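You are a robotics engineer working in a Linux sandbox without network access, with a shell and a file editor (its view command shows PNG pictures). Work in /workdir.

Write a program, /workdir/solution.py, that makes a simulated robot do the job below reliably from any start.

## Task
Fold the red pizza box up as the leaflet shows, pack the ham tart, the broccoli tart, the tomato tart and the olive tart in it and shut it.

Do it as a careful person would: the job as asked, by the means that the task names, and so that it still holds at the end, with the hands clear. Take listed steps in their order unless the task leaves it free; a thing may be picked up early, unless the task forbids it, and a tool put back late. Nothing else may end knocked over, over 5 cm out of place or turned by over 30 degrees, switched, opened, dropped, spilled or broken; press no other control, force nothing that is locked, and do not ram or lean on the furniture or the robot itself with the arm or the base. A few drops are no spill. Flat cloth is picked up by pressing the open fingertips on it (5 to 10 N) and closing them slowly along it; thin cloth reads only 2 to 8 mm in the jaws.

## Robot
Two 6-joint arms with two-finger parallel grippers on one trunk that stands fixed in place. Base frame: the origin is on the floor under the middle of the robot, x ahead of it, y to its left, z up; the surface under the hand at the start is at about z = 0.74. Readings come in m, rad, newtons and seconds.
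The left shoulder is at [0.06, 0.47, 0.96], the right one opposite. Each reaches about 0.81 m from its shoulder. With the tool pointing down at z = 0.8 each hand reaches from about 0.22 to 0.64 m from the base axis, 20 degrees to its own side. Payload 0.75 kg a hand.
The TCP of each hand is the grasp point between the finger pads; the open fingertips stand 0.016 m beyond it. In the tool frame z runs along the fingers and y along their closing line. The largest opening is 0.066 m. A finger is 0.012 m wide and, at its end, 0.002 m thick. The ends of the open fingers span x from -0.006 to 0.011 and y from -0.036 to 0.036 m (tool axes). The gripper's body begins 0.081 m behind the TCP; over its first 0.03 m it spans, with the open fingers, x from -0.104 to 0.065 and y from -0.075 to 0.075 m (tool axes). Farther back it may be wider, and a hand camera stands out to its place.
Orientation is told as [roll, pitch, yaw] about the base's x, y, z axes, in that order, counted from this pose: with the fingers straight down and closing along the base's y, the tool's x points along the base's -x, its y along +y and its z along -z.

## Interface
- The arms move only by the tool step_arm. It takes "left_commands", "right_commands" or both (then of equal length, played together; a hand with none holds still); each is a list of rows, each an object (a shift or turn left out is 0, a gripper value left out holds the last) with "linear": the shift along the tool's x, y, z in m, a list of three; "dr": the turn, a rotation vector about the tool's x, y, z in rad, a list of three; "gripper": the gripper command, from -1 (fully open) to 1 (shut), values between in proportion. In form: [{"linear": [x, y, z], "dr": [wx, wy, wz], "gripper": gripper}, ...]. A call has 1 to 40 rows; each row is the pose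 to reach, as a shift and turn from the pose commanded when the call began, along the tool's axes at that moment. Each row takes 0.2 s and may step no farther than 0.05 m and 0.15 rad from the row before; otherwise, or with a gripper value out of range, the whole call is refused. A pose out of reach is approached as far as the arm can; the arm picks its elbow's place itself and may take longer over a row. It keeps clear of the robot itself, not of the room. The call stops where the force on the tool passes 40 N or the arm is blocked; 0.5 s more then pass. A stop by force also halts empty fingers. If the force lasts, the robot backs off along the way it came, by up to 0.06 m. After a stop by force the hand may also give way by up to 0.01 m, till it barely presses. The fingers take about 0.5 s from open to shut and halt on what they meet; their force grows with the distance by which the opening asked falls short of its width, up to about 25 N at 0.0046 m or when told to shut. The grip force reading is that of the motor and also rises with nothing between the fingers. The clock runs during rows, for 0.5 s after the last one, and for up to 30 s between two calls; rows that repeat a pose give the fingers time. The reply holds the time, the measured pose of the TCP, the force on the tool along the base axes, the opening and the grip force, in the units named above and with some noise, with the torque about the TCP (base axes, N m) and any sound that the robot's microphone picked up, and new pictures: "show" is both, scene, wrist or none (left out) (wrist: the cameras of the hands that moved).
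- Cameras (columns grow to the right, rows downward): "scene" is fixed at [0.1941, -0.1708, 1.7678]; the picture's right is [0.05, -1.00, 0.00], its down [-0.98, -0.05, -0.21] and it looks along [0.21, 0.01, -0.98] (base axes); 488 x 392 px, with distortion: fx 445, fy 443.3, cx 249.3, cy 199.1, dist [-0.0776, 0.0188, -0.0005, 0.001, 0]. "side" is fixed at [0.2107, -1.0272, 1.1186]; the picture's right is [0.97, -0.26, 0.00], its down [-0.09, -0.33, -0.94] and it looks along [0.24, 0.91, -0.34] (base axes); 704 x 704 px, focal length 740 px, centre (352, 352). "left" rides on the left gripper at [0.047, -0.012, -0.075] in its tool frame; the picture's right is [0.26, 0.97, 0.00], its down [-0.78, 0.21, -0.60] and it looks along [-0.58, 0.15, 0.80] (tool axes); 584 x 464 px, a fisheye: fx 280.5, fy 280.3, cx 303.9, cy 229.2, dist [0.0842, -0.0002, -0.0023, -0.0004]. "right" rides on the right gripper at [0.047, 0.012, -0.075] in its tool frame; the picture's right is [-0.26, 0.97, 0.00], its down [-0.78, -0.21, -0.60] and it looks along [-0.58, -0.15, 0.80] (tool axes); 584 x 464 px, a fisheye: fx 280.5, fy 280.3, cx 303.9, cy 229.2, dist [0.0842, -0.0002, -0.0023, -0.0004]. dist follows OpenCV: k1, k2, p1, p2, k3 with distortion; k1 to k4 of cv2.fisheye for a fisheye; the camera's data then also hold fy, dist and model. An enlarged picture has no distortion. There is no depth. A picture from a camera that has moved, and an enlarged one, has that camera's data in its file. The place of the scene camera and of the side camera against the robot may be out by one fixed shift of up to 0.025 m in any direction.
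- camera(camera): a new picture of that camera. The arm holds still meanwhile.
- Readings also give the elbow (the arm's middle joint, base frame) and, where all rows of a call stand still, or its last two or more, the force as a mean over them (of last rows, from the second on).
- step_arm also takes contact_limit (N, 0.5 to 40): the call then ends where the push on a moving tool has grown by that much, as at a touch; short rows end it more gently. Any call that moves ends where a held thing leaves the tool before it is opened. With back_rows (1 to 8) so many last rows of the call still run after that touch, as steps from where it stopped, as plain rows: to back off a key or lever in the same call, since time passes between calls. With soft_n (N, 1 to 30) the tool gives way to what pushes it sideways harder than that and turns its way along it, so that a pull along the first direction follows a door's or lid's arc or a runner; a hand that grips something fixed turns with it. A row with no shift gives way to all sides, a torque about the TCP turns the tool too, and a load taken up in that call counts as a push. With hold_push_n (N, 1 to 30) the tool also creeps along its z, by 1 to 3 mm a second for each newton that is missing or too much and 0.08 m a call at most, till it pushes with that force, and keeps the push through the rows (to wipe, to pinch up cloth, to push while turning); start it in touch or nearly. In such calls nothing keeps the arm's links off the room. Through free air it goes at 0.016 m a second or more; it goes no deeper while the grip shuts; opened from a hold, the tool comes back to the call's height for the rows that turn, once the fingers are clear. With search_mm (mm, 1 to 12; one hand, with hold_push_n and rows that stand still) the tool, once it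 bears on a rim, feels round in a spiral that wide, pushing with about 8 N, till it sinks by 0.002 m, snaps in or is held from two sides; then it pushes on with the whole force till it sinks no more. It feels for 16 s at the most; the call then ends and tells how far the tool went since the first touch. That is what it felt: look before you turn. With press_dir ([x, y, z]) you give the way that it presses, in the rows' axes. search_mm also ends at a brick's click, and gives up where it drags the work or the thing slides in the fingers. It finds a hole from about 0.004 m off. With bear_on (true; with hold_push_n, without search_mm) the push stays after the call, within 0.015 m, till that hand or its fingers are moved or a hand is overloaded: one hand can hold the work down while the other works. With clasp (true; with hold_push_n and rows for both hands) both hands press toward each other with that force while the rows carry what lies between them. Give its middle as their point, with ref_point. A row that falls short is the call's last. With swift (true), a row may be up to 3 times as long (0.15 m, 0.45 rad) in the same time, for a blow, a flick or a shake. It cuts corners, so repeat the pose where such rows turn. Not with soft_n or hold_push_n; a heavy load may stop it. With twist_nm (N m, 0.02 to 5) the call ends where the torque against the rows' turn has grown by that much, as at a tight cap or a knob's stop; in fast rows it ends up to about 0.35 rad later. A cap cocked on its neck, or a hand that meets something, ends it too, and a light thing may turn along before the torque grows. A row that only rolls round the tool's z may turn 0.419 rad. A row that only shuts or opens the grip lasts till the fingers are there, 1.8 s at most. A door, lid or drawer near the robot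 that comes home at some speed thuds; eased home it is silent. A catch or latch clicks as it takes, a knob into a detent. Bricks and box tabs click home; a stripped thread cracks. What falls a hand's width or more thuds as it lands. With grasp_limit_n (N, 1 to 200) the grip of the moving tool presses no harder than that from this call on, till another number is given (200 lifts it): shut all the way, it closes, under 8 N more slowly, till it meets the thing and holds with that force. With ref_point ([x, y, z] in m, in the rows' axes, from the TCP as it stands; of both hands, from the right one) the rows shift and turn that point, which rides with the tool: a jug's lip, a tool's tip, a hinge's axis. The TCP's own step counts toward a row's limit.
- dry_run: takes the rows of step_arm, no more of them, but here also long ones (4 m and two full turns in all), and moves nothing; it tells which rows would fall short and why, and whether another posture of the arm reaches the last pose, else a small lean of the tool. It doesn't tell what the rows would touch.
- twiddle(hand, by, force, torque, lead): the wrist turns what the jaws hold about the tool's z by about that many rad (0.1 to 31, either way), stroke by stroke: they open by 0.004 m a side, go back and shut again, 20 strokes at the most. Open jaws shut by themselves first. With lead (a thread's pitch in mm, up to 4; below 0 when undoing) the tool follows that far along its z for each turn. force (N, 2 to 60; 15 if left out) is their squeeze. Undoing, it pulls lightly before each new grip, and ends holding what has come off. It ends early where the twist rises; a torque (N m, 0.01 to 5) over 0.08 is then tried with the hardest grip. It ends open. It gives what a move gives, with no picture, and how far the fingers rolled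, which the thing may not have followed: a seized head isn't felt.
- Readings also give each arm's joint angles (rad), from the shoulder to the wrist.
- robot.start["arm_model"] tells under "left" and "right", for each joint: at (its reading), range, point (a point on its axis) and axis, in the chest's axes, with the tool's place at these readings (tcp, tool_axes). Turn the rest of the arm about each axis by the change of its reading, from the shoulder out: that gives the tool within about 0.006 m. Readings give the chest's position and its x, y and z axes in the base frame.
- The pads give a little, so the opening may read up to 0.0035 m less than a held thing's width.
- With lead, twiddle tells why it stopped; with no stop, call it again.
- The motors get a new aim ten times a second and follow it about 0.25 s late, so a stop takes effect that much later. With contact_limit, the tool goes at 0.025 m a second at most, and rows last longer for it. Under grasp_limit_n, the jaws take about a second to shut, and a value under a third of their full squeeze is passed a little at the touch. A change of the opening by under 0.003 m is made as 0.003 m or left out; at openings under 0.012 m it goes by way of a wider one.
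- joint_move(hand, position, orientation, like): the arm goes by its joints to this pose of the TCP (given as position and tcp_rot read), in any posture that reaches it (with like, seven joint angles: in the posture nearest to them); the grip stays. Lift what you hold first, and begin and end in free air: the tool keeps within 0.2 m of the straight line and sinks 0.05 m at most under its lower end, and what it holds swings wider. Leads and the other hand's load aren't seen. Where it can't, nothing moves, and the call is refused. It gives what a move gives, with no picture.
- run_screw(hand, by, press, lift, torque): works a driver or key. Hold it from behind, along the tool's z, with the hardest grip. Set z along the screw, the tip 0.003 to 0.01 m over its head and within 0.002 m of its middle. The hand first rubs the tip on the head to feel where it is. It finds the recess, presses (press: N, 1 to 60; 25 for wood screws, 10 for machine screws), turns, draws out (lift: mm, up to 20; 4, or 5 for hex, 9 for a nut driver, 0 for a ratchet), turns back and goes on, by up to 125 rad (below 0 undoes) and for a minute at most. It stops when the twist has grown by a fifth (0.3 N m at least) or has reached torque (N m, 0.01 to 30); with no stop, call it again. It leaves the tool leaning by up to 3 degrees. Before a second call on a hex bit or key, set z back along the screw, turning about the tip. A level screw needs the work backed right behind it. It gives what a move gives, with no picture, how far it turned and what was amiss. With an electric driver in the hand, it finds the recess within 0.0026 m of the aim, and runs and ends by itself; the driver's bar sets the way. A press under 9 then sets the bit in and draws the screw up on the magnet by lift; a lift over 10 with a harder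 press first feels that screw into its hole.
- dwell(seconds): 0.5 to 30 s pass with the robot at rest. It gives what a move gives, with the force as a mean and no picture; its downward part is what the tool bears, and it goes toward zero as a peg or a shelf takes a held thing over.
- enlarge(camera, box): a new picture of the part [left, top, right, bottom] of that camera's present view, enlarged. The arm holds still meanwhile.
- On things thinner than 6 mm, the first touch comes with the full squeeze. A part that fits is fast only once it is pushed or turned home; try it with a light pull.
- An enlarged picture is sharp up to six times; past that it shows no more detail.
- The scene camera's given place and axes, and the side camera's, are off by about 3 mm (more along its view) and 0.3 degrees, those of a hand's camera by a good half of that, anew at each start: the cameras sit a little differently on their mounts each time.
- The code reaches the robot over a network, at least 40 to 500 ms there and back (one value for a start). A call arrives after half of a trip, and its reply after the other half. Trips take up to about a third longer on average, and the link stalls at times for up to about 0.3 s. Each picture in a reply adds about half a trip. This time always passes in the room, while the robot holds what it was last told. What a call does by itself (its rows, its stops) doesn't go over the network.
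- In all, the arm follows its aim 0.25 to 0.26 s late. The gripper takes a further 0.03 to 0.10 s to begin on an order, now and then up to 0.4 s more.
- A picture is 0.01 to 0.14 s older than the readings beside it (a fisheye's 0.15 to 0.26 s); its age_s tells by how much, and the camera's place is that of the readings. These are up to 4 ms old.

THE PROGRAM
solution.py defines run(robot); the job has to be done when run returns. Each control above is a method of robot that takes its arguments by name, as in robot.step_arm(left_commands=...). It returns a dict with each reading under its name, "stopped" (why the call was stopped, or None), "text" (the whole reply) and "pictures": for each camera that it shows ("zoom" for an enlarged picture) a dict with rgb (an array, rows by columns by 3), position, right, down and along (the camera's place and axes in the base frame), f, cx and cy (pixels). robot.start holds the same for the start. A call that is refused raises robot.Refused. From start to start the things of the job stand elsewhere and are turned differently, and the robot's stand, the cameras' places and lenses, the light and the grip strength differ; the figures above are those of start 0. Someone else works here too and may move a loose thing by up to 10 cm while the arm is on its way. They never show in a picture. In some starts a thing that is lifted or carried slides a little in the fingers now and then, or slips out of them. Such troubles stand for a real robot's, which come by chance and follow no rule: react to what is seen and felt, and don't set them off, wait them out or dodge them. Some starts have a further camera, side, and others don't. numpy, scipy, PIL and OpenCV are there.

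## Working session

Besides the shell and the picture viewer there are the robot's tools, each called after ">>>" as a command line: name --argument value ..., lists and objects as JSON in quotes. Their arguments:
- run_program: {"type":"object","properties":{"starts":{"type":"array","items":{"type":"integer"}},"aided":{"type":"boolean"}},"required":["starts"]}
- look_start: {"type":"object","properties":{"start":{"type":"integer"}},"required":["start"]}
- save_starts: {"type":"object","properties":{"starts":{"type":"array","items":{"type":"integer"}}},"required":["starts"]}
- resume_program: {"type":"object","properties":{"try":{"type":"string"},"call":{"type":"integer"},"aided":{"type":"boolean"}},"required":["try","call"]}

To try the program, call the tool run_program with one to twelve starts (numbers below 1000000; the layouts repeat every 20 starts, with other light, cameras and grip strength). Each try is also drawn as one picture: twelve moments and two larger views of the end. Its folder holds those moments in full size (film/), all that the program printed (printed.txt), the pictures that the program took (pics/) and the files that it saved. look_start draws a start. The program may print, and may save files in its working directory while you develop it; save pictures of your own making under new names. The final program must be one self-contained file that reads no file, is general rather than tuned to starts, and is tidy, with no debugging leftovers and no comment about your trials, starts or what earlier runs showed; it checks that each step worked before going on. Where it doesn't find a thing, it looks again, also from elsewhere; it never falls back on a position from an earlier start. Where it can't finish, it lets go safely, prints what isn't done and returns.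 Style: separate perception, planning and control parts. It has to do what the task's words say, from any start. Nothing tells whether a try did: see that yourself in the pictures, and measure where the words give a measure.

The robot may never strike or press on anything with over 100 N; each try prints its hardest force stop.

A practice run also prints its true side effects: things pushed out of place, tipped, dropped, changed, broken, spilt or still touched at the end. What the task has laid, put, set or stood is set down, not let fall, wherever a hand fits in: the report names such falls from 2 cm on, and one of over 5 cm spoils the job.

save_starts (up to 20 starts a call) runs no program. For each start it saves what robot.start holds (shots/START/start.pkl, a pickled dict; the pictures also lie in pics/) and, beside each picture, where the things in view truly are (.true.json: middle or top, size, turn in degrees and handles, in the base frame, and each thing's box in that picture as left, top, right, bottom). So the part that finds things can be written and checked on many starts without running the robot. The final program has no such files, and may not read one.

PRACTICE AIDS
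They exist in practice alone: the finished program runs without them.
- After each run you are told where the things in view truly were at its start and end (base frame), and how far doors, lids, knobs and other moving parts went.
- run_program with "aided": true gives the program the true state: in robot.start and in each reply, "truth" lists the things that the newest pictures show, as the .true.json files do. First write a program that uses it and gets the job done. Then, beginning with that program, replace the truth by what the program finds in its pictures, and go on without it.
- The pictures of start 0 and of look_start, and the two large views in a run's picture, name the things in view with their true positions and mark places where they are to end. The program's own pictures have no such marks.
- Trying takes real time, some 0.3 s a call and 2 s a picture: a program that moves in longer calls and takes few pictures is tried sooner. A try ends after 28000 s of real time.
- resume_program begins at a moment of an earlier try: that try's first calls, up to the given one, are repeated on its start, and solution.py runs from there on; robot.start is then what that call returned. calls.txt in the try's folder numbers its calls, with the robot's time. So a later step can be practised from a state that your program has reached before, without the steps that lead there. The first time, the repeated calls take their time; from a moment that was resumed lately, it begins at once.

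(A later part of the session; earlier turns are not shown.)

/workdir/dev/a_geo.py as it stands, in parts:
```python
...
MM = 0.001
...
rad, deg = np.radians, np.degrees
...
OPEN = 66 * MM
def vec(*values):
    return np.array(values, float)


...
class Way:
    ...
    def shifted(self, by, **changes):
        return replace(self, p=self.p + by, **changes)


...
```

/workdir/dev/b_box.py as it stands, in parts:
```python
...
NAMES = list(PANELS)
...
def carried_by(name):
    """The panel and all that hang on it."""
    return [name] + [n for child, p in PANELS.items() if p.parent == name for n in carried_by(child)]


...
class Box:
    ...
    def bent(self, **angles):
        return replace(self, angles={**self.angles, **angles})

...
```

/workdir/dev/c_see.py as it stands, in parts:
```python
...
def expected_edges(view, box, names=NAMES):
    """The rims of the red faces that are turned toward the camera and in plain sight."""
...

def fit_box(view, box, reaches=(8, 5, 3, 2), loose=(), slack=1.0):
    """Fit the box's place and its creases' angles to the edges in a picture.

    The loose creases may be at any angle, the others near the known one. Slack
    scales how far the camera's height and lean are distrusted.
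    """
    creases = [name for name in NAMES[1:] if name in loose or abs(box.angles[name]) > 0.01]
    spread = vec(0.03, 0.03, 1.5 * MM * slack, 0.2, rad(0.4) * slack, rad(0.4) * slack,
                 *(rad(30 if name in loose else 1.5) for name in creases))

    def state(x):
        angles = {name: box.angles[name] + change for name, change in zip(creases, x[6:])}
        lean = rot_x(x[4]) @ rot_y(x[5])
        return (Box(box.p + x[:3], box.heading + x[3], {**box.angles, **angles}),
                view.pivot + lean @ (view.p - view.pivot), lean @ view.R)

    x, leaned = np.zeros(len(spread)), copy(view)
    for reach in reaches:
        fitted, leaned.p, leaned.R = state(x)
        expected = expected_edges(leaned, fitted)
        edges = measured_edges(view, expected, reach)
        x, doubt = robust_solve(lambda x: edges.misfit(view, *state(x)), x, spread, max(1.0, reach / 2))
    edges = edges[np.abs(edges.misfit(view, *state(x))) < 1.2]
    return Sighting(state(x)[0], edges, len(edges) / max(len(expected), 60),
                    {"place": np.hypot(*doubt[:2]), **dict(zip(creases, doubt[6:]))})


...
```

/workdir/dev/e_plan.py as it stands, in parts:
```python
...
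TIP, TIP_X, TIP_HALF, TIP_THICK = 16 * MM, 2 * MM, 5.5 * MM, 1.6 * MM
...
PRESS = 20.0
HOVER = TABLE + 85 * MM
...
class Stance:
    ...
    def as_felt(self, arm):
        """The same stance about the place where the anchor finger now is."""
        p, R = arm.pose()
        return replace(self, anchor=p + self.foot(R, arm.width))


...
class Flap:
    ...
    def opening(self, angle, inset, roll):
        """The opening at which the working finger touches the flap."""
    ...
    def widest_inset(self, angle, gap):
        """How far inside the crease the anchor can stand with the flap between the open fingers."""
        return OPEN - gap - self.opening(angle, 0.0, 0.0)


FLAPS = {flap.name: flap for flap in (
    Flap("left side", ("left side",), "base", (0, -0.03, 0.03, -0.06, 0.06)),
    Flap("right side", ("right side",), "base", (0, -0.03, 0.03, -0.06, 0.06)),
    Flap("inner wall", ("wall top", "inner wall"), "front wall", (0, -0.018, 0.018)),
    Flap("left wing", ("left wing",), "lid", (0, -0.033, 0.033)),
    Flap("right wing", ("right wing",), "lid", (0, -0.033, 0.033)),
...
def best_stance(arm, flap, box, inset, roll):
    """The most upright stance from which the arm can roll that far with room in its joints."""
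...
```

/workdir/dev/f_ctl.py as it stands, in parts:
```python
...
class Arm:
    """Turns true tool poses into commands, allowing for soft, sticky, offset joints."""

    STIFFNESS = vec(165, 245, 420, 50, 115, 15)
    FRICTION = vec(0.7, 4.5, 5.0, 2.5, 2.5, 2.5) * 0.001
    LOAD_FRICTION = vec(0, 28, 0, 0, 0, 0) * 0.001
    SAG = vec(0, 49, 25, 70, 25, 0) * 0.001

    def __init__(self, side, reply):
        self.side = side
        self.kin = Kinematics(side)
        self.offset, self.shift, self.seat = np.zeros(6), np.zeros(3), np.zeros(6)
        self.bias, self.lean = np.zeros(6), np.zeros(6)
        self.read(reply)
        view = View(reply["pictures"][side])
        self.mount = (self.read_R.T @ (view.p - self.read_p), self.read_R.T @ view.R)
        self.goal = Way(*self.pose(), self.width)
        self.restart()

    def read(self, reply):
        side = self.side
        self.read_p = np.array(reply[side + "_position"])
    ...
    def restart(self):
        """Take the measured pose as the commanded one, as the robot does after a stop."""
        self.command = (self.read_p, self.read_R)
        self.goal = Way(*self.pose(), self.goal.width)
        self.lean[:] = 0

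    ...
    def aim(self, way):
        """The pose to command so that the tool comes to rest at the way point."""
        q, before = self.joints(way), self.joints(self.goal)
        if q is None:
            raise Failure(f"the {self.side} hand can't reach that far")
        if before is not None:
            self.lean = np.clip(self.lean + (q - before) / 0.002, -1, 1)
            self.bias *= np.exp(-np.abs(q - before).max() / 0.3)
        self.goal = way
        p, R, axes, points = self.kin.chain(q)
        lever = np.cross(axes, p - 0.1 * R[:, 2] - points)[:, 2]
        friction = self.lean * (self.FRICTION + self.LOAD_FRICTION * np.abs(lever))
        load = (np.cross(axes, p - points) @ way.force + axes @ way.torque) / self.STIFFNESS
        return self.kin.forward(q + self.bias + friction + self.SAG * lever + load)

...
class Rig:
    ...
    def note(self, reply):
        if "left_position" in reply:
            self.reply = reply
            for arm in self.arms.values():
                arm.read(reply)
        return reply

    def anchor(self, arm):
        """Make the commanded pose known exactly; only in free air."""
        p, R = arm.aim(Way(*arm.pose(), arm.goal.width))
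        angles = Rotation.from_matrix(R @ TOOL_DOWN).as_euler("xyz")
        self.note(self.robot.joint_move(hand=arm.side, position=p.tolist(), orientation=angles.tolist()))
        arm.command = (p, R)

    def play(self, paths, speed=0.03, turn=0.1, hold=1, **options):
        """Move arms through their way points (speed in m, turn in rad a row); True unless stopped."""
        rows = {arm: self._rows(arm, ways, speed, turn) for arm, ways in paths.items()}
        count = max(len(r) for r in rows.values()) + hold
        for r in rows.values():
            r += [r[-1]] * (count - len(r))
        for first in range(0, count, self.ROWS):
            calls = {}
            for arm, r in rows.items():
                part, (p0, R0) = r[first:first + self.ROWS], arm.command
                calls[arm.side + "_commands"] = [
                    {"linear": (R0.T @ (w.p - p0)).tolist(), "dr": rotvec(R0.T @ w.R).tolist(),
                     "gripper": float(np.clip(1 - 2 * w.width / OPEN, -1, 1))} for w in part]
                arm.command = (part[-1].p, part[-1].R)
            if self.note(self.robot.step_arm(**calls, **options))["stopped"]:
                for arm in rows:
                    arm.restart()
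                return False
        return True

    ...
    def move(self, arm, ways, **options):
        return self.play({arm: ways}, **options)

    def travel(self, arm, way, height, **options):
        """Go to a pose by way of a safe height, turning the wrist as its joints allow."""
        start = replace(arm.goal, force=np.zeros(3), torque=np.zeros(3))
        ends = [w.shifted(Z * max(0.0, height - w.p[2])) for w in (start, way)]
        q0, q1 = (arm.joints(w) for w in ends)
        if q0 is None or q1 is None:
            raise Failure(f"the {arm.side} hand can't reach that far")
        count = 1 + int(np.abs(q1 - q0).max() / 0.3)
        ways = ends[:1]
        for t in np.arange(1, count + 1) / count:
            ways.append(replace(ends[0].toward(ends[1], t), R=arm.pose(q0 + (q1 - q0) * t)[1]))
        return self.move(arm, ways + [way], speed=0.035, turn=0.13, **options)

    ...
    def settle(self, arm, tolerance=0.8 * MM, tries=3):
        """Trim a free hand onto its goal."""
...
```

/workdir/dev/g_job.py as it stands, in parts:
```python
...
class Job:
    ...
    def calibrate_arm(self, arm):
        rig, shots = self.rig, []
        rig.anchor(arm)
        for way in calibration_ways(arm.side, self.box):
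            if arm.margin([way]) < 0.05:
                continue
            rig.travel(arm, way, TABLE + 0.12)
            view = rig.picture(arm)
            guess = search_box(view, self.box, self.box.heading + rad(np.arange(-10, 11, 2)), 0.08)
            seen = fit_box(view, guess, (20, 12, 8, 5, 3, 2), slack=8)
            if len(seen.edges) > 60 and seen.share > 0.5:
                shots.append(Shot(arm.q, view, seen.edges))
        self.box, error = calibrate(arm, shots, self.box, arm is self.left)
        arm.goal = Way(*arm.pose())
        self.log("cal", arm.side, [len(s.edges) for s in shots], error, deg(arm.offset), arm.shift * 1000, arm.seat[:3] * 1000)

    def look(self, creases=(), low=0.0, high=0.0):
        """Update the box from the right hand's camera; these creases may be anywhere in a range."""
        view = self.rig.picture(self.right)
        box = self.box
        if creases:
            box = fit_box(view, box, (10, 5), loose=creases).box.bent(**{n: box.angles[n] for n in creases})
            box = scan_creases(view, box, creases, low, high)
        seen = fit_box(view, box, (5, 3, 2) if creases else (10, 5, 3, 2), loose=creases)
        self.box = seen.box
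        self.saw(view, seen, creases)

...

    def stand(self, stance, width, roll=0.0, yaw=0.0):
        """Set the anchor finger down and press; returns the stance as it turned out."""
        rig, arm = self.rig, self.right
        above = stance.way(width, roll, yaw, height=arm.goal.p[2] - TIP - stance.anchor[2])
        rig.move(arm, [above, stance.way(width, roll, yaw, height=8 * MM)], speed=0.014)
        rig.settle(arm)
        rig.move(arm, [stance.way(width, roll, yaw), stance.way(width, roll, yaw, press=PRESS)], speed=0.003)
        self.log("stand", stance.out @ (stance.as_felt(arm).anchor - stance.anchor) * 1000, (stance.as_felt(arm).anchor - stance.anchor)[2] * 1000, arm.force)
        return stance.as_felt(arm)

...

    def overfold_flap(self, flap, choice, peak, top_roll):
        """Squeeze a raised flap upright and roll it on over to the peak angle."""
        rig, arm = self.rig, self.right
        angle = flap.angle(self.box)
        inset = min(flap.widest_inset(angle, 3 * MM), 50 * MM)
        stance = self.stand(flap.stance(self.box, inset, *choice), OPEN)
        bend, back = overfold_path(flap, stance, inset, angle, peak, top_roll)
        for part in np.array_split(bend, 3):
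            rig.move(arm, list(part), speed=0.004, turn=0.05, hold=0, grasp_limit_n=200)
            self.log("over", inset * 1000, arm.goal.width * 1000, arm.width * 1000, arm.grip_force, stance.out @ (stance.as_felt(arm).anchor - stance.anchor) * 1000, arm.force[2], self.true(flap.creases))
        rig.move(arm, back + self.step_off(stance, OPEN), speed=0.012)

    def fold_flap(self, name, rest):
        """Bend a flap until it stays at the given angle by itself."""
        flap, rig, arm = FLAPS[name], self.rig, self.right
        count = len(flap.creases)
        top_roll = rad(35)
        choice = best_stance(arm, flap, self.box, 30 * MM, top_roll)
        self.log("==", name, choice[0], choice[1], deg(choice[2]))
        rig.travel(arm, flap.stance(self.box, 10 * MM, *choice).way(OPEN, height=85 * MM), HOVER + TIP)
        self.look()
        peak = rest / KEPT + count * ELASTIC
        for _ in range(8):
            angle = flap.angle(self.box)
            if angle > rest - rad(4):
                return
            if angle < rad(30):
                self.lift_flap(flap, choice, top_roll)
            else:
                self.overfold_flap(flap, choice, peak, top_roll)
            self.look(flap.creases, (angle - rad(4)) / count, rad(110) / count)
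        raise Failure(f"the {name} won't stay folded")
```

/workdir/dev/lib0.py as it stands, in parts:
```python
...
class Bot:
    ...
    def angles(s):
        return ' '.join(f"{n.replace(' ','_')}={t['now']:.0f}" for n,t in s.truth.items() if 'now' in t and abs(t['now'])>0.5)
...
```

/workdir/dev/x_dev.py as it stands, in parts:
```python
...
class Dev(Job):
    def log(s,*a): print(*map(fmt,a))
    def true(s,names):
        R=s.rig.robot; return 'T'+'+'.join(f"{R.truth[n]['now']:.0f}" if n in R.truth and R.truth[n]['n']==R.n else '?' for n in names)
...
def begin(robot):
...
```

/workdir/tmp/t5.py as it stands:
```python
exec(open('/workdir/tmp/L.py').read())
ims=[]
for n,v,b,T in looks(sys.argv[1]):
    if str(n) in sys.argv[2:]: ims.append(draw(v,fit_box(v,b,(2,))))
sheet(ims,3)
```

View /workdir/tmp/a.png

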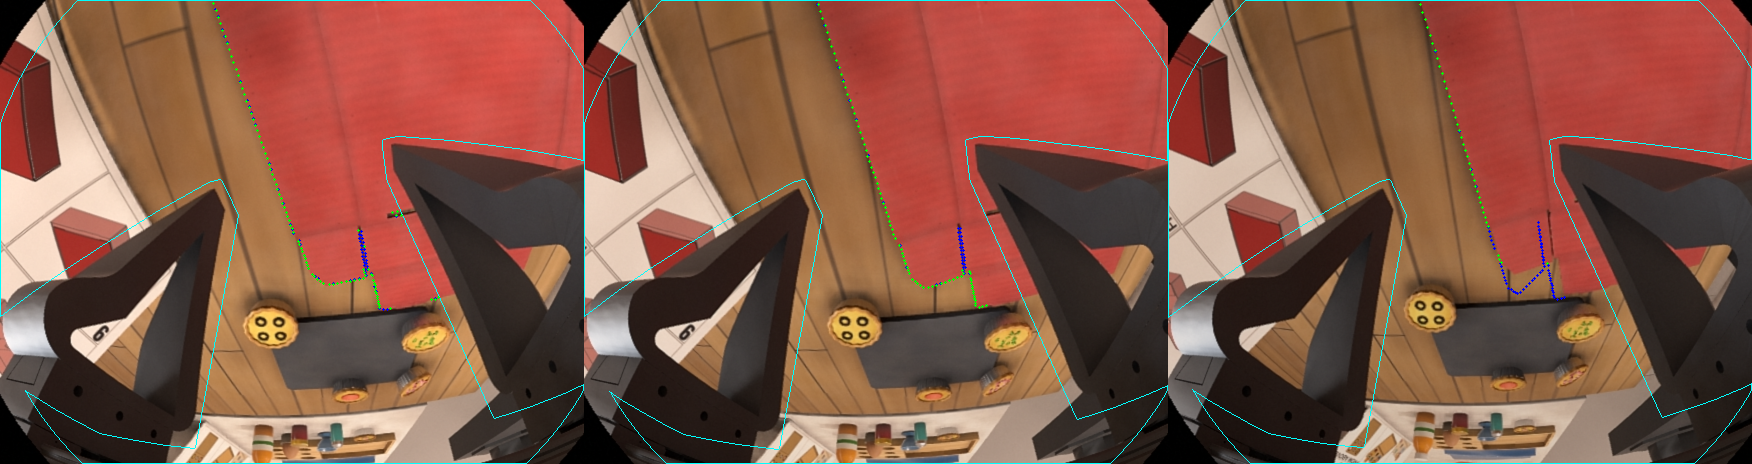

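```bash
cd /workdir; python3 - <<'E'
s=open('dev/c_see.py').read()
s=s.replace("def fit_box(view, box, reaches=(8, 5, 3, 2), loose=(), slack=1.0):","def fit_box(view, box, reaches, loose=(), slack=1.0, names=NAMES):")
s=s.replace("expected = expected_edges(leaned, fitted)","expected = expected_edges(leaned, fitted, names)")
open('dev/c_see.py','w').write(s)
s=open('dev/g_job.py').read()
s=s.replace("""            box = fit_box(view, box, (10, 5), loose=creases).box.bent(**{n: box.angles[n] for n in creases})
""","""            still = [name for name in NAMES if name not in carried_by(creases[0])]
            box = fit_box(view, box, (20, 12, 6, 3), names=still).box
""").replace("(5, 3, 2) if creases else (10, 5, 3, 2)","(5, 3, 2) if creases else (20, 12, 6, 3, 2)")
a=s.index("    def stand("); b=s.index("    def overfold_flap")
s=s[:a]+'''    def stand(self, stance, width, roll=0.0, yaw=0.0, press=PRESS):
        """Set the anchor finger down and press; returns the stance as it turned out."""
        rig, arm = self.rig, self.right
        rig.move(arm, [stance.way(width, roll, yaw, height=75 * MM)], hold=0)
        rig.move(arm, [stance.way(width, roll, yaw, height=8 * MM)], speed=0.014)
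        rig.settle(arm)
        rig.move(arm, [stance.way(width, roll, yaw), stance.way(width, roll, yaw, press=press / 2)], speed=0.003)
        self.log("stand", stance.out @ (stance.as_felt(arm).anchor - stance.anchor) * 1000, (stance.as_felt(arm).anchor - stance.anchor)[2] * 1000, arm.force)
        return stance.as_felt(arm)

    def step_off(self, stance, width, roll=0.0, yaw=0.0):
        return [stance.way(width, roll, yaw, height=6 * MM), stance.way(width, roll / 2, yaw, height=40 * MM),
                stance.way(OPEN, 0, yaw, height=85 * MM)]

    def lift_flap(self, flap, choice, top_roll, grip=9.0, pull=5.0, turn=0.08, press=PRESS):
        """Pinch a low flap by its edge and roll the hand, so that friction takes the edge along."""
        rig, arm = self.rig, self.right
        angle = flap.angle(self.box)
        inset = min(flap.widest_inset(angle, 2.5 * MM), 14 * MM)
        first = rad(-3) if angle < rad(6) else 0.0
        width = flap.opening(angle, inset, first)
        wide = min(width + 4 * MM, OPEN)
        stance = self.stand(flap.stance(self.box, inset, *choice), wide, first)

        def span(roll):
            return width - inset * (1 - np.cos(roll)) - (inset * np.sin(roll)) ** 2 / (2 * (width - inset))

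        ways = [stance.way(wide, first, press=press)]
        ways += [stance.way(width, first, squeeze=10 * MM, press=press, pull=pull)] * 3
        ways += [stance.way(span(r) - MM, r, squeeze=10 * MM, press=press, pull=pull)
                 for r in np.linspace(first, top_roll, 1 + int((top_roll - first) / turn))[1:]]
        rig.move(arm, ways, turn=0.14, hold=0, grasp_limit_n=grip)
        self.log("lift", grip, pull, turn, press, "w", span(top_roll) * 1000, arm.width * 1000, stance.out @ (stance.as_felt(arm).anchor - stance.anchor) * 1000, arm.force, self.true(flap.creases))
        stance = stance.as_felt(arm)
        rig.move(arm, [stance.way(arm.width, top_roll, squeeze=10 * MM)] + self.step_off(stance, wide, top_roll), speed=0.012, grasp_limit_n=200)

    def survey(self, flap, choice, low=None):
        """Look down on a flap, whose angle is known or else is no less than low."""
        way = flap.stance(self.box, 20 * MM, *choice[:2], 0.0).way(OPEN, height=170 * MM)
        self.rig.travel(self.right, way, HOVER + TIP)
        count = len(flap.creases)
        if low is None:
            self.look()
        else:
            self.look(flap.creases, low / count, rad(110) / count)

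'''+s[b:]
s=s.replace("""        rig.travel(arm, flap.stance(self.box, 10 * MM, *choice).way(OPEN, height=85 * MM), HOVER + TIP)
        self.look()
""","        self.survey(flap, choice)\n").replace("self.look(flap.creases, (angle - rad(4)) / count, rad(110) / count)","self.survey(flap, choice, angle - rad(4))")
open('dev/g_job.py','w').write(s)
E
cat > dev/e12.py <<'E'
def trial(j,name,**k):
    f=FLAPS[name]; top=rad(k.pop('top',35)); c=best_stance(j.right,f,j.box,.01,top); print('==',name,c[0],c[1],deg(c[2]))
    j.survey(f,c); j.lift_flap(f,c,top,**k); j.survey(f,c,0.)
def run(robot):
    j=begin(robot)
    trial(j,'left side',grip=9,pull=5,turn=.08)
    trial(j,'left wing',grip=9,pull=5,turn=.08)
    trial(j,'flap',grip=13,pull=5,turn=.08)
    trial(j,'right wing',grip=9,pull=5,turn=.13)
    trial(j,'right side',grip=6,pull=4,turn=.08)
E
./mk e12.py runs/027_start0/ck_cal.pkl
```

```text
(no output)
```

>>> resume_program --try "027_start0" --call 17 --aided true

```text
start 0: the program ran to its end; ended at 147 s after 58 calls; force stops 0; side effects: none; picture: runs/028_start0/film.png
truly, at the start (base frame, m): red pizza box middle [0.376, -0.22, 0.741], turned -171.0 degrees; ham tart middle [0.365, 0.156, 0.758], turned 80.0 degrees; red pizza box inside top [0.376, -0.221, 0.743], turned -171.0 degrees; broccoli tart middle [0.377, 0.021, 0.759], turned 151.0 degrees; tomato tart middle [0.457, 0.164, 0.759], turned 106.0 degrees; olive tart middle [0.536, -0.019, 0.756], turned -139.0 degrees; red pizza box front wall middle [0.358, -0.103, 0.741], turned to -0.0 degrees (shut 90.0, open 0.0); red pizza box wall top middle [0.354, -0.073, 0.741], turned to -0.0 degrees (shut 90.0, open 0.0); red pizza box right front ear middle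 [0.247, -0.121, 0.741], turned to -0.0 degrees (shut 90.0, open 0.0); red pizza box inner wall middle [0.349, -0.044, 0.741], turned to -0.0 degrees (shut 90.0, open 0.0); red pizza box right side middle [0.264, -0.237, 0.741], turned to 0.0 degrees (shut 90.0, open 0.0); serving slate middle [0.46, 0.085, 0.744], turned -90.0 degrees; red pizza box left front ear middle [0.47, -0.087, 0.741], turned to -0.0 degrees (shut 90.0, open 0.0); red pizza box left side middle [0.488, -0.203, 0.741], turned to 0.0 degrees (shut 90.0, open 0.0); red pizza box back wall middle [0.394, -0.337, 0.741], turned to -0.0 degrees (shut 90.0, open 0.0); red pizza box right back ear middle [0.282, -0.353, 0.741], turned to 0.0 degrees (shut 90.0, open 0.0)
truly, at the end (base frame, m): red pizza box middle [0.363, -0.224, 0.742], turned -170.0 degrees; ham tart middle [0.365, 0.156, 0.758], turned 80.0 degrees; red pizza box inside top [0.364, -0.226, 0.743], turned -170.0 degrees; broccoli tart middle [0.377, 0.021, 0.759], turned 151.0 degrees; tomato tart middle [0.457, 0.164, 0.759], turned 106.0 degrees; olive tart middle [0.536, -0.019, 0.756], turned -139.0 degrees; red pizza box right side middle [0.252, -0.243, 0.742], turned to 0.0 degrees (shut 90.0, open 0.0); red pizza box right front ear middle [0.232, -0.127, 0.742], turned to 0.0 degrees (shut 90.0, open 0.0); red pizza box right back ear middle [0.272, -0.359, 0.742], turned to 0.1 degrees (shut 90.0, open 0.0); red pizza box front wall middle [0.344, -0.108, 0.742], turned to 0.0 degrees (shut 90.0, open 0.0); red pizza box back wall middle [0.383, -0.341, 0.742], turned to 0.0 degrees (shut 90.0, open 0.0); red pizza box wall top middle [0.339, -0.078, 0.742], turned to -0.0 degrees (shut 90.0, open 0.0); red pizza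 box inner wall middle [0.334, -0.049, 0.742], turned to -0.0 degrees (shut 90.0, open 0.0); red pizza box left side middle [0.475, -0.205, 0.742], turned to 0.0 degrees (shut 90.0, open 0.0); red pizza box left front ear middle [0.455, -0.09, 0.742], turned to 0.0 degrees (shut 90.0, open 0.0); red pizza box right lid wing middle [0.301, -0.473, 0.742], turned to 0.0 degrees (shut 90.0, open 0.0)
truly, parts that move: red pizza box front wall turns from 90 (shut) to 0 (open) degrees: -0 at the start, -0 to -0 on the way, 0 at the end; red pizza box wall top turns from 90 (shut) to 0 (open) degrees: -0 at the start, -0 to -0 on the way, -0 at the end; red pizza box right front ear turns from 90 (shut) to 0 (open) degrees: -0 at the start, -0 to -0 on the way, 0 at the end; red pizza box inner wall turns from 90 (shut) to 0 (open) degrees: -0 at the start, -0 to -0 on the way, -0 at the end; red pizza box right side turns from 90 (shut) to 0 (open) degrees: 0 at the start, 0 to 0 on the way, 0 at the end; red pizza box left front ear turns from 90 (shut) to 0 (open) degrees: -0 at the start, -0 to -0 on the way, 0 at the end; red pizza box left side turns from 90 (shut) to 0 (open) degrees: 0 at the start, 0 to 0 on the way, 0 at the end; red pizza box back wall turns from 90 (shut) to 0 (open) degrees: -0 at the start, -0.1 to -0 on the way, 0 at the end
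== left side 0.03 -1 0.0
  saw#19 n150 0.81 [ 379.9 -216.5] z0.7 h9.2  
stand 0.9 1.3 [-3.7 -1.8 16.4]
lift 9 5 0.1 20.0 w 61.3 49.8 1.0 [8.1 6.5 6.8] T0
  saw#27 n144 0.79 [ 374.  -217.7] z0.4 h9.4 1 T0
== left wing -0.033 -1 8.0
  saw#29 n253 0.82 [ 375.2 -218.4] z1.6 h9.4  
stand 1.8 0.9 [-5.3 -0.8 14.5]
   !! 36 ['right hand out of reach, approached as far as the arm can: row 12 (row 12: joint 6 at its end (1 is at the shoulder); short by 0.003 m and 0.105 rad)']
lift 9 5 0.1 20.0 w 55.3 43.2 1.4 [ 7.5 -2.6  7.2] T5
  saw#39 n256 0.83 [ 371.4 -219.6] z1.5 h9.8 4 T5
== flap 0 -1 0.0
  saw#41 n84 0.85 [ 370.7 -219.9] z2.0 h9.7  
stand 4.2 8.5 [1.8 0.6 2.3]
lift 13 5 0.1 20.0 w 54.8 45.2 -4.7 [ 1.9 -0.4  3.3] T0
  saw#51 n83 0.86 [ 370.5 -220.2] z2.5 h9.8 -2 T0
== right wing 0 1 0.0
  saw#53 n315 0.78 [ 371.6 -218.4] z2.1 h9.5  
stand 17.4 3.7 [3.8 0.1 4.6]
lift 9 5 0.1 20.0 w 55.3 44.4 1.7 [-9.   0.1  3.6] T0
  saw#63 n309 0.77 [ 371.4 -218.5] z1.6 h9.5 4 T0
== right side 0 1 0.0
  saw#65 n184 0.78 [ 371.8 -218.2] z0.6 h9.5  
stand 18.2 0.7 [2.7 2.7 5.1]
   !! 72 ["right hand out of reach, approached as far as the arm can: row 1 (row 1: the arm would meet the robot's body; short by 0.01 m and 0.0 rad)"]
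lift 6 4 0.1 20.0 w 61.3 66.0 4.6 [9.  8.  0.2] T0
   !! 73 ["right hand out of reach, approached as far as the arm can: row 1 (row 1: the arm would meet the robot's body; short by 0.019 m and 0.035 rad)"]
  saw#75 n132 0.82 [ 367.7 -221.3] z0.6 h10.0 -0 T0
```

```bash
cd /workdir; python3 - <<'E'
s=open('dev/f_ctl.py').read()
s=s.replace("""        self.restart()

    def read(""","""        self.restart()
        self.adrift = True

    def read(""")
s=s.replace("""        arm.command = (p, R)

    def play""","""        arm.command, arm.adrift = (p, R), False

    def play""")
s=s.replace("""            if self.note(self.robot.step_arm(**calls, **options))["stopped"]:
                for arm in rows:
                    arm.restart()
                return False
""","""            reply = self.note(self.robot.step_arm(**calls, **options))
            for arm in rows:
                arm.adrift |= f"{arm.side} hand out of reach" in reply["text"]
                if reply["stopped"]:
                    arm.restart()
            if reply["stopped"]:
                return False
""")
s=s.replace("""        start = replace(arm.goal, force=np.zeros(3), torque=np.zeros(3))
""","""        if arm.adrift:
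            self.anchor(arm)
        start = replace(arm.goal, force=np.zeros(3), torque=np.zeros(3))
""")
open('dev/f_ctl.py','w').write(s)
s=open('dev/g_job.py').read()
s=s.replace("        rig.anchor(arm)\n","")
s=s.replace("""arm.force)
        return stance.as_felt(arm)
""","""arm.force)
        felt = stance.as_felt(arm)
        sunk = Z * (felt.anchor - stance.anchor)[2]
        arm.goal = arm.goal.shifted(sunk)
        return replace(stance, anchor=stance.anchor + sunk)
""").replace("press=press / 2)]","press=10)]").replace("def stand(self, stance, width, roll=0.0, yaw=0.0, press=PRESS)","def stand(self, stance, width, roll=0.0, yaw=0.0)")
a=s.index("    def lift_flap"); b=s.index("    def survey")
s=s[:a]+'''    def lift_flap(self, flap, choice, top_roll, grip=12.0, drag=6 * MM, turn=0.07, press=24.0):
        """Pinch a low flap by its edge and roll the hand, so that friction takes the edge along."""
        rig, arm = self.rig, self.right
        angle = flap.angle(self.box)
        inset = min(flap.widest_inset(angle, 2.5 * MM), 16 * MM)
        first = rad(-2.3)
        width = flap.opening(angle, inset, first)
        wide = min(width + 4 * MM, OPEN)
        stance = self.stand(flap.stance(self.box, inset, *choice), wide, first)
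        rig.move(arm, [stance.way(wide, first, press=press), stance.way(width, first, squeeze=9 * MM, press=press)],
                 hold=2, grasp_limit_n=grip)
        self.log("closed", width * 1000, arm.width * 1000, arm.grip_force, arm.force)
        held = arm.width
        ways = []
        for t in np.linspace(0, 1, 1 + int((top_roll - first) / turn))[1:]:
            roll = first + (top_roll - first) * t
            span = held - inset * (1 - np.cos(roll)) - (inset * np.sin(roll)) ** 2 / (2 * (width - inset))
            ways.append(stance.way(span, roll, squeeze=9 * MM, press=press, pull=4).shifted(-stance.out * drag * t))
        rig.move(arm, ways, turn=0.14, hold=0)
        self.log("lift", grip, drag * 1000, deg(turn), press, "w", span * 1000, arm.width * 1000, stance.out @ (stance.as_felt(arm).anchor - stance.anchor) * 1000, arm.force, self.true(flap.creases))
        stance, held = stance.as_felt(arm), arm.width
        rig.move(arm, [stance.way(held, top_roll, squeeze=-3 * MM, press=8), stance.way(held + 3 * MM, top_roll)]
                 + self.step_off(stance, wide, top_roll), speed=0.012, grasp_limit_n=200)

'''+s[b:]
open('dev/g_job.py','w').write(s)
E
cat > dev/e12.py <<'E'
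def trial(j,name,n=1,**k):
    f=FLAPS[name]; top=rad(k.pop('top',35)); c=best_stance(j.right,f,j.box,.01,top); print('==',name,c[0],c[1],deg(c[2]))
    j.survey(f,c)
    for i in range(n): j.lift_flap(f,c,top,**k); j.survey(f,c,0.)
def run(robot):
    j=begin(robot); j.right.adrift=j.left.adrift=True
    trial(j,'left side',2,grip=12)
    trial(j,'flap',2,grip=12)
    trial(j,'right wing',2,grip=9)
    trial(j,'left wing',2,grip=15,top=28)
E
./mk e12.py runs/027_start0/ck_cal.pkl
```

```text
(no output)
```

>>> resume_program --try "027_start0" --call 17 --aided true

```text
start 0: the program ran to its end; ended at 210 s after 90 calls; force stops 0; side effects: none; picture: runs/029_start0/film.png
truly, at the start (base frame, m): red pizza box middle [0.376, -0.22, 0.741], turned -171.0 degrees; ham tart middle [0.365, 0.156, 0.758], turned 80.0 degrees; red pizza box inside top [0.376, -0.221, 0.743], turned -171.0 degrees; broccoli tart middle [0.377, 0.021, 0.759], turned 151.0 degrees; tomato tart middle [0.457, 0.164, 0.759], turned 106.0 degrees; olive tart middle [0.536, -0.019, 0.756], turned -139.0 degrees; red pizza box front wall middle [0.358, -0.103, 0.741], turned to -0.0 degrees (shut 90.0, open 0.0); red pizza box wall top middle [0.354, -0.073, 0.741], turned to -0.0 degrees (shut 90.0, open 0.0); red pizza box right front ear middle [0.247, -0.121, 0.741], turned to -0.0 degrees (shut 90.0, open 0.0); red pizza box inner wall middle [0.349, -0.044, 0.741], turned to -0.0 degrees (shut 90.0, open 0.0); red pizza box right side middle [0.264, -0.237, 0.741], turned to 0.0 degrees (shut 90.0, open 0.0); serving slate middle [0.46, 0.085, 0.744], turned -90.0 degrees; red pizza box left front ear middle [0.47, -0.087, 0.741], turned to -0.0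 degrees (shut 90.0, open 0.0); red pizza box left side middle [0.488, -0.203, 0.741], turned to 0.0 degrees (shut 90.0, open 0.0); red pizza box back wall middle [0.394, -0.337, 0.741], turned to -0.0 degrees (shut 90.0, open 0.0); red pizza box right back ear middle [0.282, -0.353, 0.741], turned to 0.0 degrees (shut 90.0, open 0.0)
truly, at the end (base frame, m): red pizza box middle [0.348, -0.216, 0.742], turned -173.0 degrees; ham tart middle [0.366, 0.159, 0.758], turned 80.0 degrees; red pizza box inside top [0.348, -0.217, 0.743], turned -173.0 degrees; broccoli tart middle [0.376, 0.025, 0.759], turned 150.0 degrees; tomato tart middle [0.458, 0.167, 0.759], turned 105.0 degrees; olive tart middle [0.535, -0.019, 0.756], turned -137.0 degrees; red pizza box left lid wing middle [0.479, -0.436, 0.742], turned to 0.1 degrees (shut 90.0, open 0.0); red pizza box lid middle [0.376, -0.445, 0.741], turned to 0.0 degrees (shut 90.0, open 0.0); red pizza box lid flap middle [0.389, -0.55, 0.752], turned to 28.5 degrees (shut 90.0, open 0.0); red pizza box left back ear middle [0.474, -0.318, 0.743], turned to 0.0 degrees (shut 90.0, open 0.0); red pizza box back wall middle [0.362, -0.333, 0.742], turned to -0.0 degrees (shut 90.0, open 0.0); red pizza box right lid wing middle [0.279, -0.461, 0.754], turned to 38.7 degrees (shut 90.0, open 0.0); serving slate middle [0.46, 0.088, 0.744], turned -91.0 degrees; red pizza box inner wall middle [0.326, -0.039, 0.742], turned to 0.0 degrees (shut 90.0, open 0.0); box leaflet middle [0.731, -0.282, 0.873], turned -83.0 degrees; red pizza box left side middle [0.46, -0.202, 0.743], turned to 2.7 degrees (shut 90.0, open 0.0)
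truly, parts that move: red pizza box front wall turns from 90 (shut) to 0 (open) degrees: -0 at the start, -0 to -0 on the way, 0 at the end; red pizza box wall top turns from 90 (shut) to 0 (open) degrees: -0 at the start, -0 to -0 on the way, -0 at the end; red pizza box right front ear turns from 90 (shut) to 0 (open) degrees: -0 at the start, -0 to -0 on the way, 0 at the end; red pizza box inner wall turns from 90 (shut) to 0 (open) degrees: -0 at the start, -0 to -0 on the way, 0 at the end; red pizza box right side turns from 90 (shut) to 0 (open) degrees: 0 at the start, 0 to 0 on the way, 0 at the end; red pizza box left front ear turns from 90 (shut) to 0 (open) degrees: -0 at the start, -0 to -0 on the way, 0 at the end; red pizza box left side turns from 90 (shut) to 0 (open) degrees: 0 at the start, 0 to 2.7 on the way, 2.7 at the end; red pizza box back wall turns from 90 (shut) to 0 (open) degrees: -0 at the start, -0.1 to -0 on the way, -0 at the end
== left side 0.03 -1 0.0
  saw#20 n153 0.82 [ 379.8 -216.3] z1.0 h9.2  
stand 0.7 0.6 [-2.2 -1.  15.3]
closed 63.6 63.2 12.6 [ 2.7  2.5 15.9]
lift 12 6.0 4.0 24.0 w 61.0 51.0 -2.7 [11.3  7.1  8.6] T0
  saw#31 n145 0.79 [ 375.  -217.6] z0.7 h9.4 1 T0
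stand -0.7 0.9 [ 1.9  2.1 19.8]
closed 63.4 64.6 12.6 [ 5.5  3.7 16. ]
lift 12 6.0 4.0 24.0 w 62.4 51.6 -2.0 [12.6  7.3  7.9] T3
  saw#42 n149 0.81 [ 372.  -218.6] z0.6 h9.7 4 T3
== flap 0 -1 0.0
  saw#44 n85 0.85 [ 372.4 -220.4] z1.4 h9.7  
stand -0.8 0.5 [ 2.6 -0.2 13.7]
closed 60.1 60.4 12.1 [ 4.9 -1.2 21.6]
lift 12 6.0 4.0 24.0 w 56.6 44.4 -0.1 [ 5.5 -8.  18.2] T16
  saw#52 n84 0.83 [ 372.9 -216.3] z2.1 h9.1 18 T16
stand 1.1 -0.5 [ 1.6 -0.9 13.9]
closed 56.3 55.8 12.3 [ 2.7 -0.5 25.5]
lift 12 6.0 4.0 24.0 w 51.9 46.0 1.0 [  3.4 -11.   21.7] T62
  saw#61 n86 0.85 [ 372.2 -212.1] z2.6 h8.9 29 T28
== right wing 0 1 0.0
  saw#63 n308 0.76 [ 373.3 -210.5] z1.9 h8.6  
stand 0.6 -0.7 [ 2.9 -1.3 13.5]
closed 60.6 59.6 7.1 [-7.  -1.3 25.6]
lift 9 6.0 4.0 24.0 w 55.8 53.6 0.5 [-18.9  -1.7  30.5] T52
  saw#72 n291 0.72 [ 373.6 -210.6] z1.4 h8.7 16 T22
stand -1.2 -0.2 [-4.8 -1.8 11.3]
closed 57.3 56.4 7.7 [-5.7  0.5 20.2]
lift 9 6.0 4.0 24.0 w 52.5 43.6 -0.7 [-14.6  -2.2  24.8] T80
  saw#83 n275 0.68 [ 374.  -210.9] z1.2 h8.8 33 T39
== left wing 0 1 14.999999999999998
  saw#85 n127 0.74 [ 375.2 -211.2] z1.8 h8.8  
stand -0.4 -0.6 [-3.4  0.4 10.5]
closed 60.6 55.0 7.6 [4.7 0.9 8.3]
lift 15 6.0 4.0 24.0 w 52.5 43.6 -2.7 [15.1  1.2  7.9] T0
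  saw#96 n122 0.73 [ 364.6 -212.8] z1.7 h8.0 -2 T0
stand 0.4 -0.3 [-5.8  0.6 13.6]
closed 60.5 55.6 9.1 [13.1  1.2 10.6]
lift 15 6.0 4.0 24.0 w 53.1 43.8 -2.2 [13.9 -0.5  8. ] T0
  saw#107 n114 0.67 [ 353.1 -213.5] z1.5 h7.5 -2 T0
```

```bash
cd /workdir; python3 - <<'E'
s=open('dev/f_ctl.py').read()
s=s.replace("""        friction = self.lean * (self.FRICTION + self.LOAD_FRICTION * np.abs(lever))
""","""        borne = max(0.0, 1 + way.force[2] / self.WEIGHT)
        friction = self.lean * (self.FRICTION + self.LOAD_FRICTION * np.abs(lever) * borne)
""").replace("    SAG = vec(","    WEIGHT = 15.0\n    SAG = vec(")
open('dev/f_ctl.py','w').write(s)
s=open('dev/g_job.py').read()
s=s.replace("grip=12.0, drag=6 * MM, turn=0.07, press=24.0","grip=10.0, pull=5.0, turn=0.05, press=24.0")
a=s.index("        ways = []\n        for t in"); b=s.index("        stance, held = stance.as_felt")
s=s[:a]+'''        ways, roll = [], first
        while roll < top_roll:
            roll = min(top_roll, roll + min(turn, 0.006 * (1 + len(ways))))
            span = held - inset * (1 - np.cos(roll)) - (inset * np.sin(roll)) ** 2 / (2 * (width - inset))
            ways.append(stance.way(span, roll, squeeze=9 * MM, press=press, pull=pull))
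        for part in (ways[:5], ways[5:]) if self.split else (ways,):
            rig.move(arm, part, turn=0.14, hold=0)
            self.log("lift", grip, pull, deg(turn), press, "w", (arm.goal.width + 0.009) * 1000, arm.width * 1000, stance.out @ (stance.as_felt(arm).anchor - stance.anchor) * 1000, (stance.as_felt(arm).anchor - stance.anchor)[2] * 1000, arm.force, self.true(flap.creases))
'''+s[b:]
s=s.replace("""self.log("closed", width * 1000, arm.width * 1000, arm.grip_force, arm.force)""","""self.log("closed", width * 1000, arm.width * 1000, arm.grip_force, arm.force, (stance.as_felt(arm).anchor - stance.anchor) * 1000)""")
open('dev/g_job.py','w').write(s)
E
cat > dev/e12.py <<'E'
def trial(j,name,n=1,**k):
    f=FLAPS[name]; top=rad(k.pop('top',35)); c=best_stance(j.right,f,j.box,.01,top); print('==',name,c[0],c[1],deg(c[2]))
    j.survey(f,c)
    for i in range(n): j.lift_flap(f,c,top,**k); j.survey(f,c,0.)
def run(robot):
    j=begin(robot); j.right.adrift=j.left.adrift=True; j.split=True
    trial(j,'left side',2)
    trial(j,'left wing',2,top=30)
E
./mk e12.py runs/027_start0/ck_cal.pkl; python3 tmp/t5.py runs/029_start0 72 83 61
```

```text
(no output)
```

>>> resume_program --try "027_start0" --call 17 --aided true

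```text
start 0: the program ran to its end; ended at 132 s after 50 calls; force stops 0; side effects: none; picture: runs/030_start0/film.png
truly, at the start (base frame, m): red pizza box middle [0.376, -0.22, 0.741], turned -171.0 degrees; ham tart middle [0.365, 0.156, 0.758], turned 80.0 degrees; red pizza box inside top [0.376, -0.221, 0.743], turned -171.0 degrees; broccoli tart middle [0.377, 0.021, 0.759], turned 151.0 degrees; tomato tart middle [0.457, 0.164, 0.759], turned 106.0 degrees; olive tart middle [0.536, -0.019, 0.756], turned -139.0 degrees; red pizza box front wall middle [0.358, -0.103, 0.741], turned to -0.0 degrees (shut 90.0, open 0.0); red pizza box wall top middle [0.354, -0.073, 0.741], turned to -0.0 degrees (shut 90.0, open 0.0); red pizza box right front ear middle [0.247, -0.121, 0.741], turned to -0.0 degrees (shut 90.0, open 0.0); red pizza box inner wall middle [0.349, -0.044, 0.741], turned to -0.0 degrees (shut 90.0, open 0.0); red pizza box right side middle [0.264, -0.237, 0.741], turned to 0.0 degrees (shut 90.0, open 0.0); serving slate middle [0.46, 0.085, 0.744], turned -90.0 degrees; red pizza box left front ear middle [0.47, -0.087, 0.741], turned to -0.0 degrees (shut 90.0, open 0.0); red pizza box left side middle [0.488, -0.203, 0.741], turned to 0.0 degrees (shut 90.0, open 0.0); red pizza box back wall middle [0.394, -0.337, 0.741], turned to -0.0 degrees (shut 90.0, open 0.0); red pizza box right back ear middle [0.282, -0.353, 0.741], turned to 0.0 degrees (shut 90.0, open 0.0)
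truly, at the end (base frame, m): red pizza box middle [0.367, -0.222, 0.742], turned -172.0 degrees; ham tart middle [0.365, 0.156, 0.758], turned 80.0 degrees; red pizza box inside top [0.368, -0.223, 0.743], turned -172.0 degrees; broccoli tart middle [0.377, 0.021, 0.759], turned 151.0 degrees; tomato tart middle [0.457, 0.164, 0.759], turned 106.0 degrees; olive tart middle [0.536, -0.019, 0.756], turned -139.0 degrees; red pizza box left lid wing middle [0.502, -0.439, 0.749], turned to 19.9 degrees (shut 90.0, open 0.0); red pizza box lid middle [0.401, -0.45, 0.741], turned to 0.1 degrees (shut 90.0, open 0.0); red pizza box left back ear middle [0.494, -0.322, 0.752], turned to 0.0 degrees (shut 90.0, open 0.0); red pizza box lid flap middle [0.417, -0.558, 0.742], turned to 0.1 degrees (shut 90.0, open 0.0); red pizza box back wall middle [0.385, -0.339, 0.742], turned to -0.1 degrees (shut 90.0, open 0.0); red pizza box right lid wing middle [0.3, -0.469, 0.742], turned to 0.0 degrees (shut 90.0, open 0.0); serving slate middle [0.46, 0.085, 0.744], turned -90.0 degrees; box leaflet middle [0.731, -0.282, 0.873], turned -83.0 degrees; red pizza box left side middle [0.477, -0.205, 0.752], turned to 22.9 degrees (shut 90.0, open 0.0); red pizza box inner wall middle [0.341, -0.046, 0.742], turned to -0.0 degrees (shut 90.0, open 0.0)
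truly, parts that move: red pizza box front wall turns from 90 (shut) to 0 (open) degrees: -0 at the start, -0 to 0.1 on the way, 0.1 at the end; red pizza box wall top turns from 90 (shut) to 0 (open) degrees: -0 at the start, -0 to -0 on the way, -0 at the end; red pizza box right front ear turns from 90 (shut) to 0 (open) degrees: -0 at the start, -0 to -0 on the way, 0 at the end; red pizza box inner wall turns from 90 (shut) to 0 (open) degrees: -0 at the start, -0 to -0 on the way, -0 at the end; red pizza box right side turns from 90 (shut) to 0 (open) degrees: 0 at the start, 0 to 0 on the way, 0 at the end; red pizza box left front ear turns from 90 (shut) to 0 (open) degrees: -0 at the start, -0 to -0 on the way, -0 at the end; red pizza box left side turns from 90 (shut) to 0 (open) degrees: 0 at the start, 0 to 52.9 on the way, 22.9 at the end; red pizza box back wall turns from 90 (shut) to 0 (open) degrees: -0 at the start, -0.1 to -0 on the way, -0.1 at the end
== left side 0.03 -1 0.0
  saw#20 n153 0.82 [ 379.8 -216.3] z1.0 h9.2  
stand 0.8 0.7 [ 6.7  3.5 14.8]
closed 63.6 63.0 8.9 [ 8.5  5.7 20.1] [ 1.2  0.7 -0.1]
lift 10.0 5.0 2.9 24.0 w 63.0 62.8 0.9 0.0 [13.4  6.6 19.1] T6
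lift 10.0 5.0 2.9 24.0 w 60.8 53.2 2.0 -0.2 [ 9.3  6.2 15.2] T12
  saw#32 n147 0.79 [ 379.7 -216.2] z1.1 h9.3 13 T12
stand 2.5 0.5 [1.6 2.4 9.6]
closed 62.8 60.4 9.4 [ 3.7  3.  18.1] [ 2.3  1.3 -0.1]
lift 10.0 5.0 2.9 24.0 w 60.4 60.0 2.4 0.1 [17.5  9.2 16.6] T19
lift 10.0 5.0 2.9 24.0 w 57.7 52.0 3.9 0.2 [13.6  7.3 13.1] T53
  saw#43 n143 0.79 [ 373.5 -218.3] z0.7 h9.4 22 T23
== left wing 0 1 14.999999999999998
  saw#45 n154 0.89 [ 375.5 -218.9] z1.2 h9.2  
stand -0.4 -0.0 [ 0.6 -0.8 11.7]
closed 60.6 60.6 8.3 [ 6.5 -0.3 21. ] [ 0.7 -2.  -0.1]
lift 10.0 5.0 2.9 24.0 w 60.6 60.2 0.2 -0.0 [14.9  0.2 18.2] T7
lift 10.0 5.0 2.9 24.0 w 57.7 49.0 -0.1 -0.1 [ 1.4 -3.8 21.3] T5
  saw#57 n154 0.90 [ 374.7 -218.8] z1.4 h9.0 4 T5
stand 0.5 -0.0 [-1.  -1.3  8.5]
closed 60.1 59.4 9.4 [ 7.3 -1.3 19.8] [ 0.9 -1.2 -0.3]
lift 10.0 5.0 2.9 24.0 w 59.4 59.2 0.6 -0.2 [12.4  0.1 19.3] T12
lift 10.0 5.0 2.9 24.0 w 56.5 51.8 2.7 0.3 [14.3 -0.4 12.6] T46
  saw#67 n156 0.91 [ 373.  -219.3] z1.3 h8.9 20 T20
```

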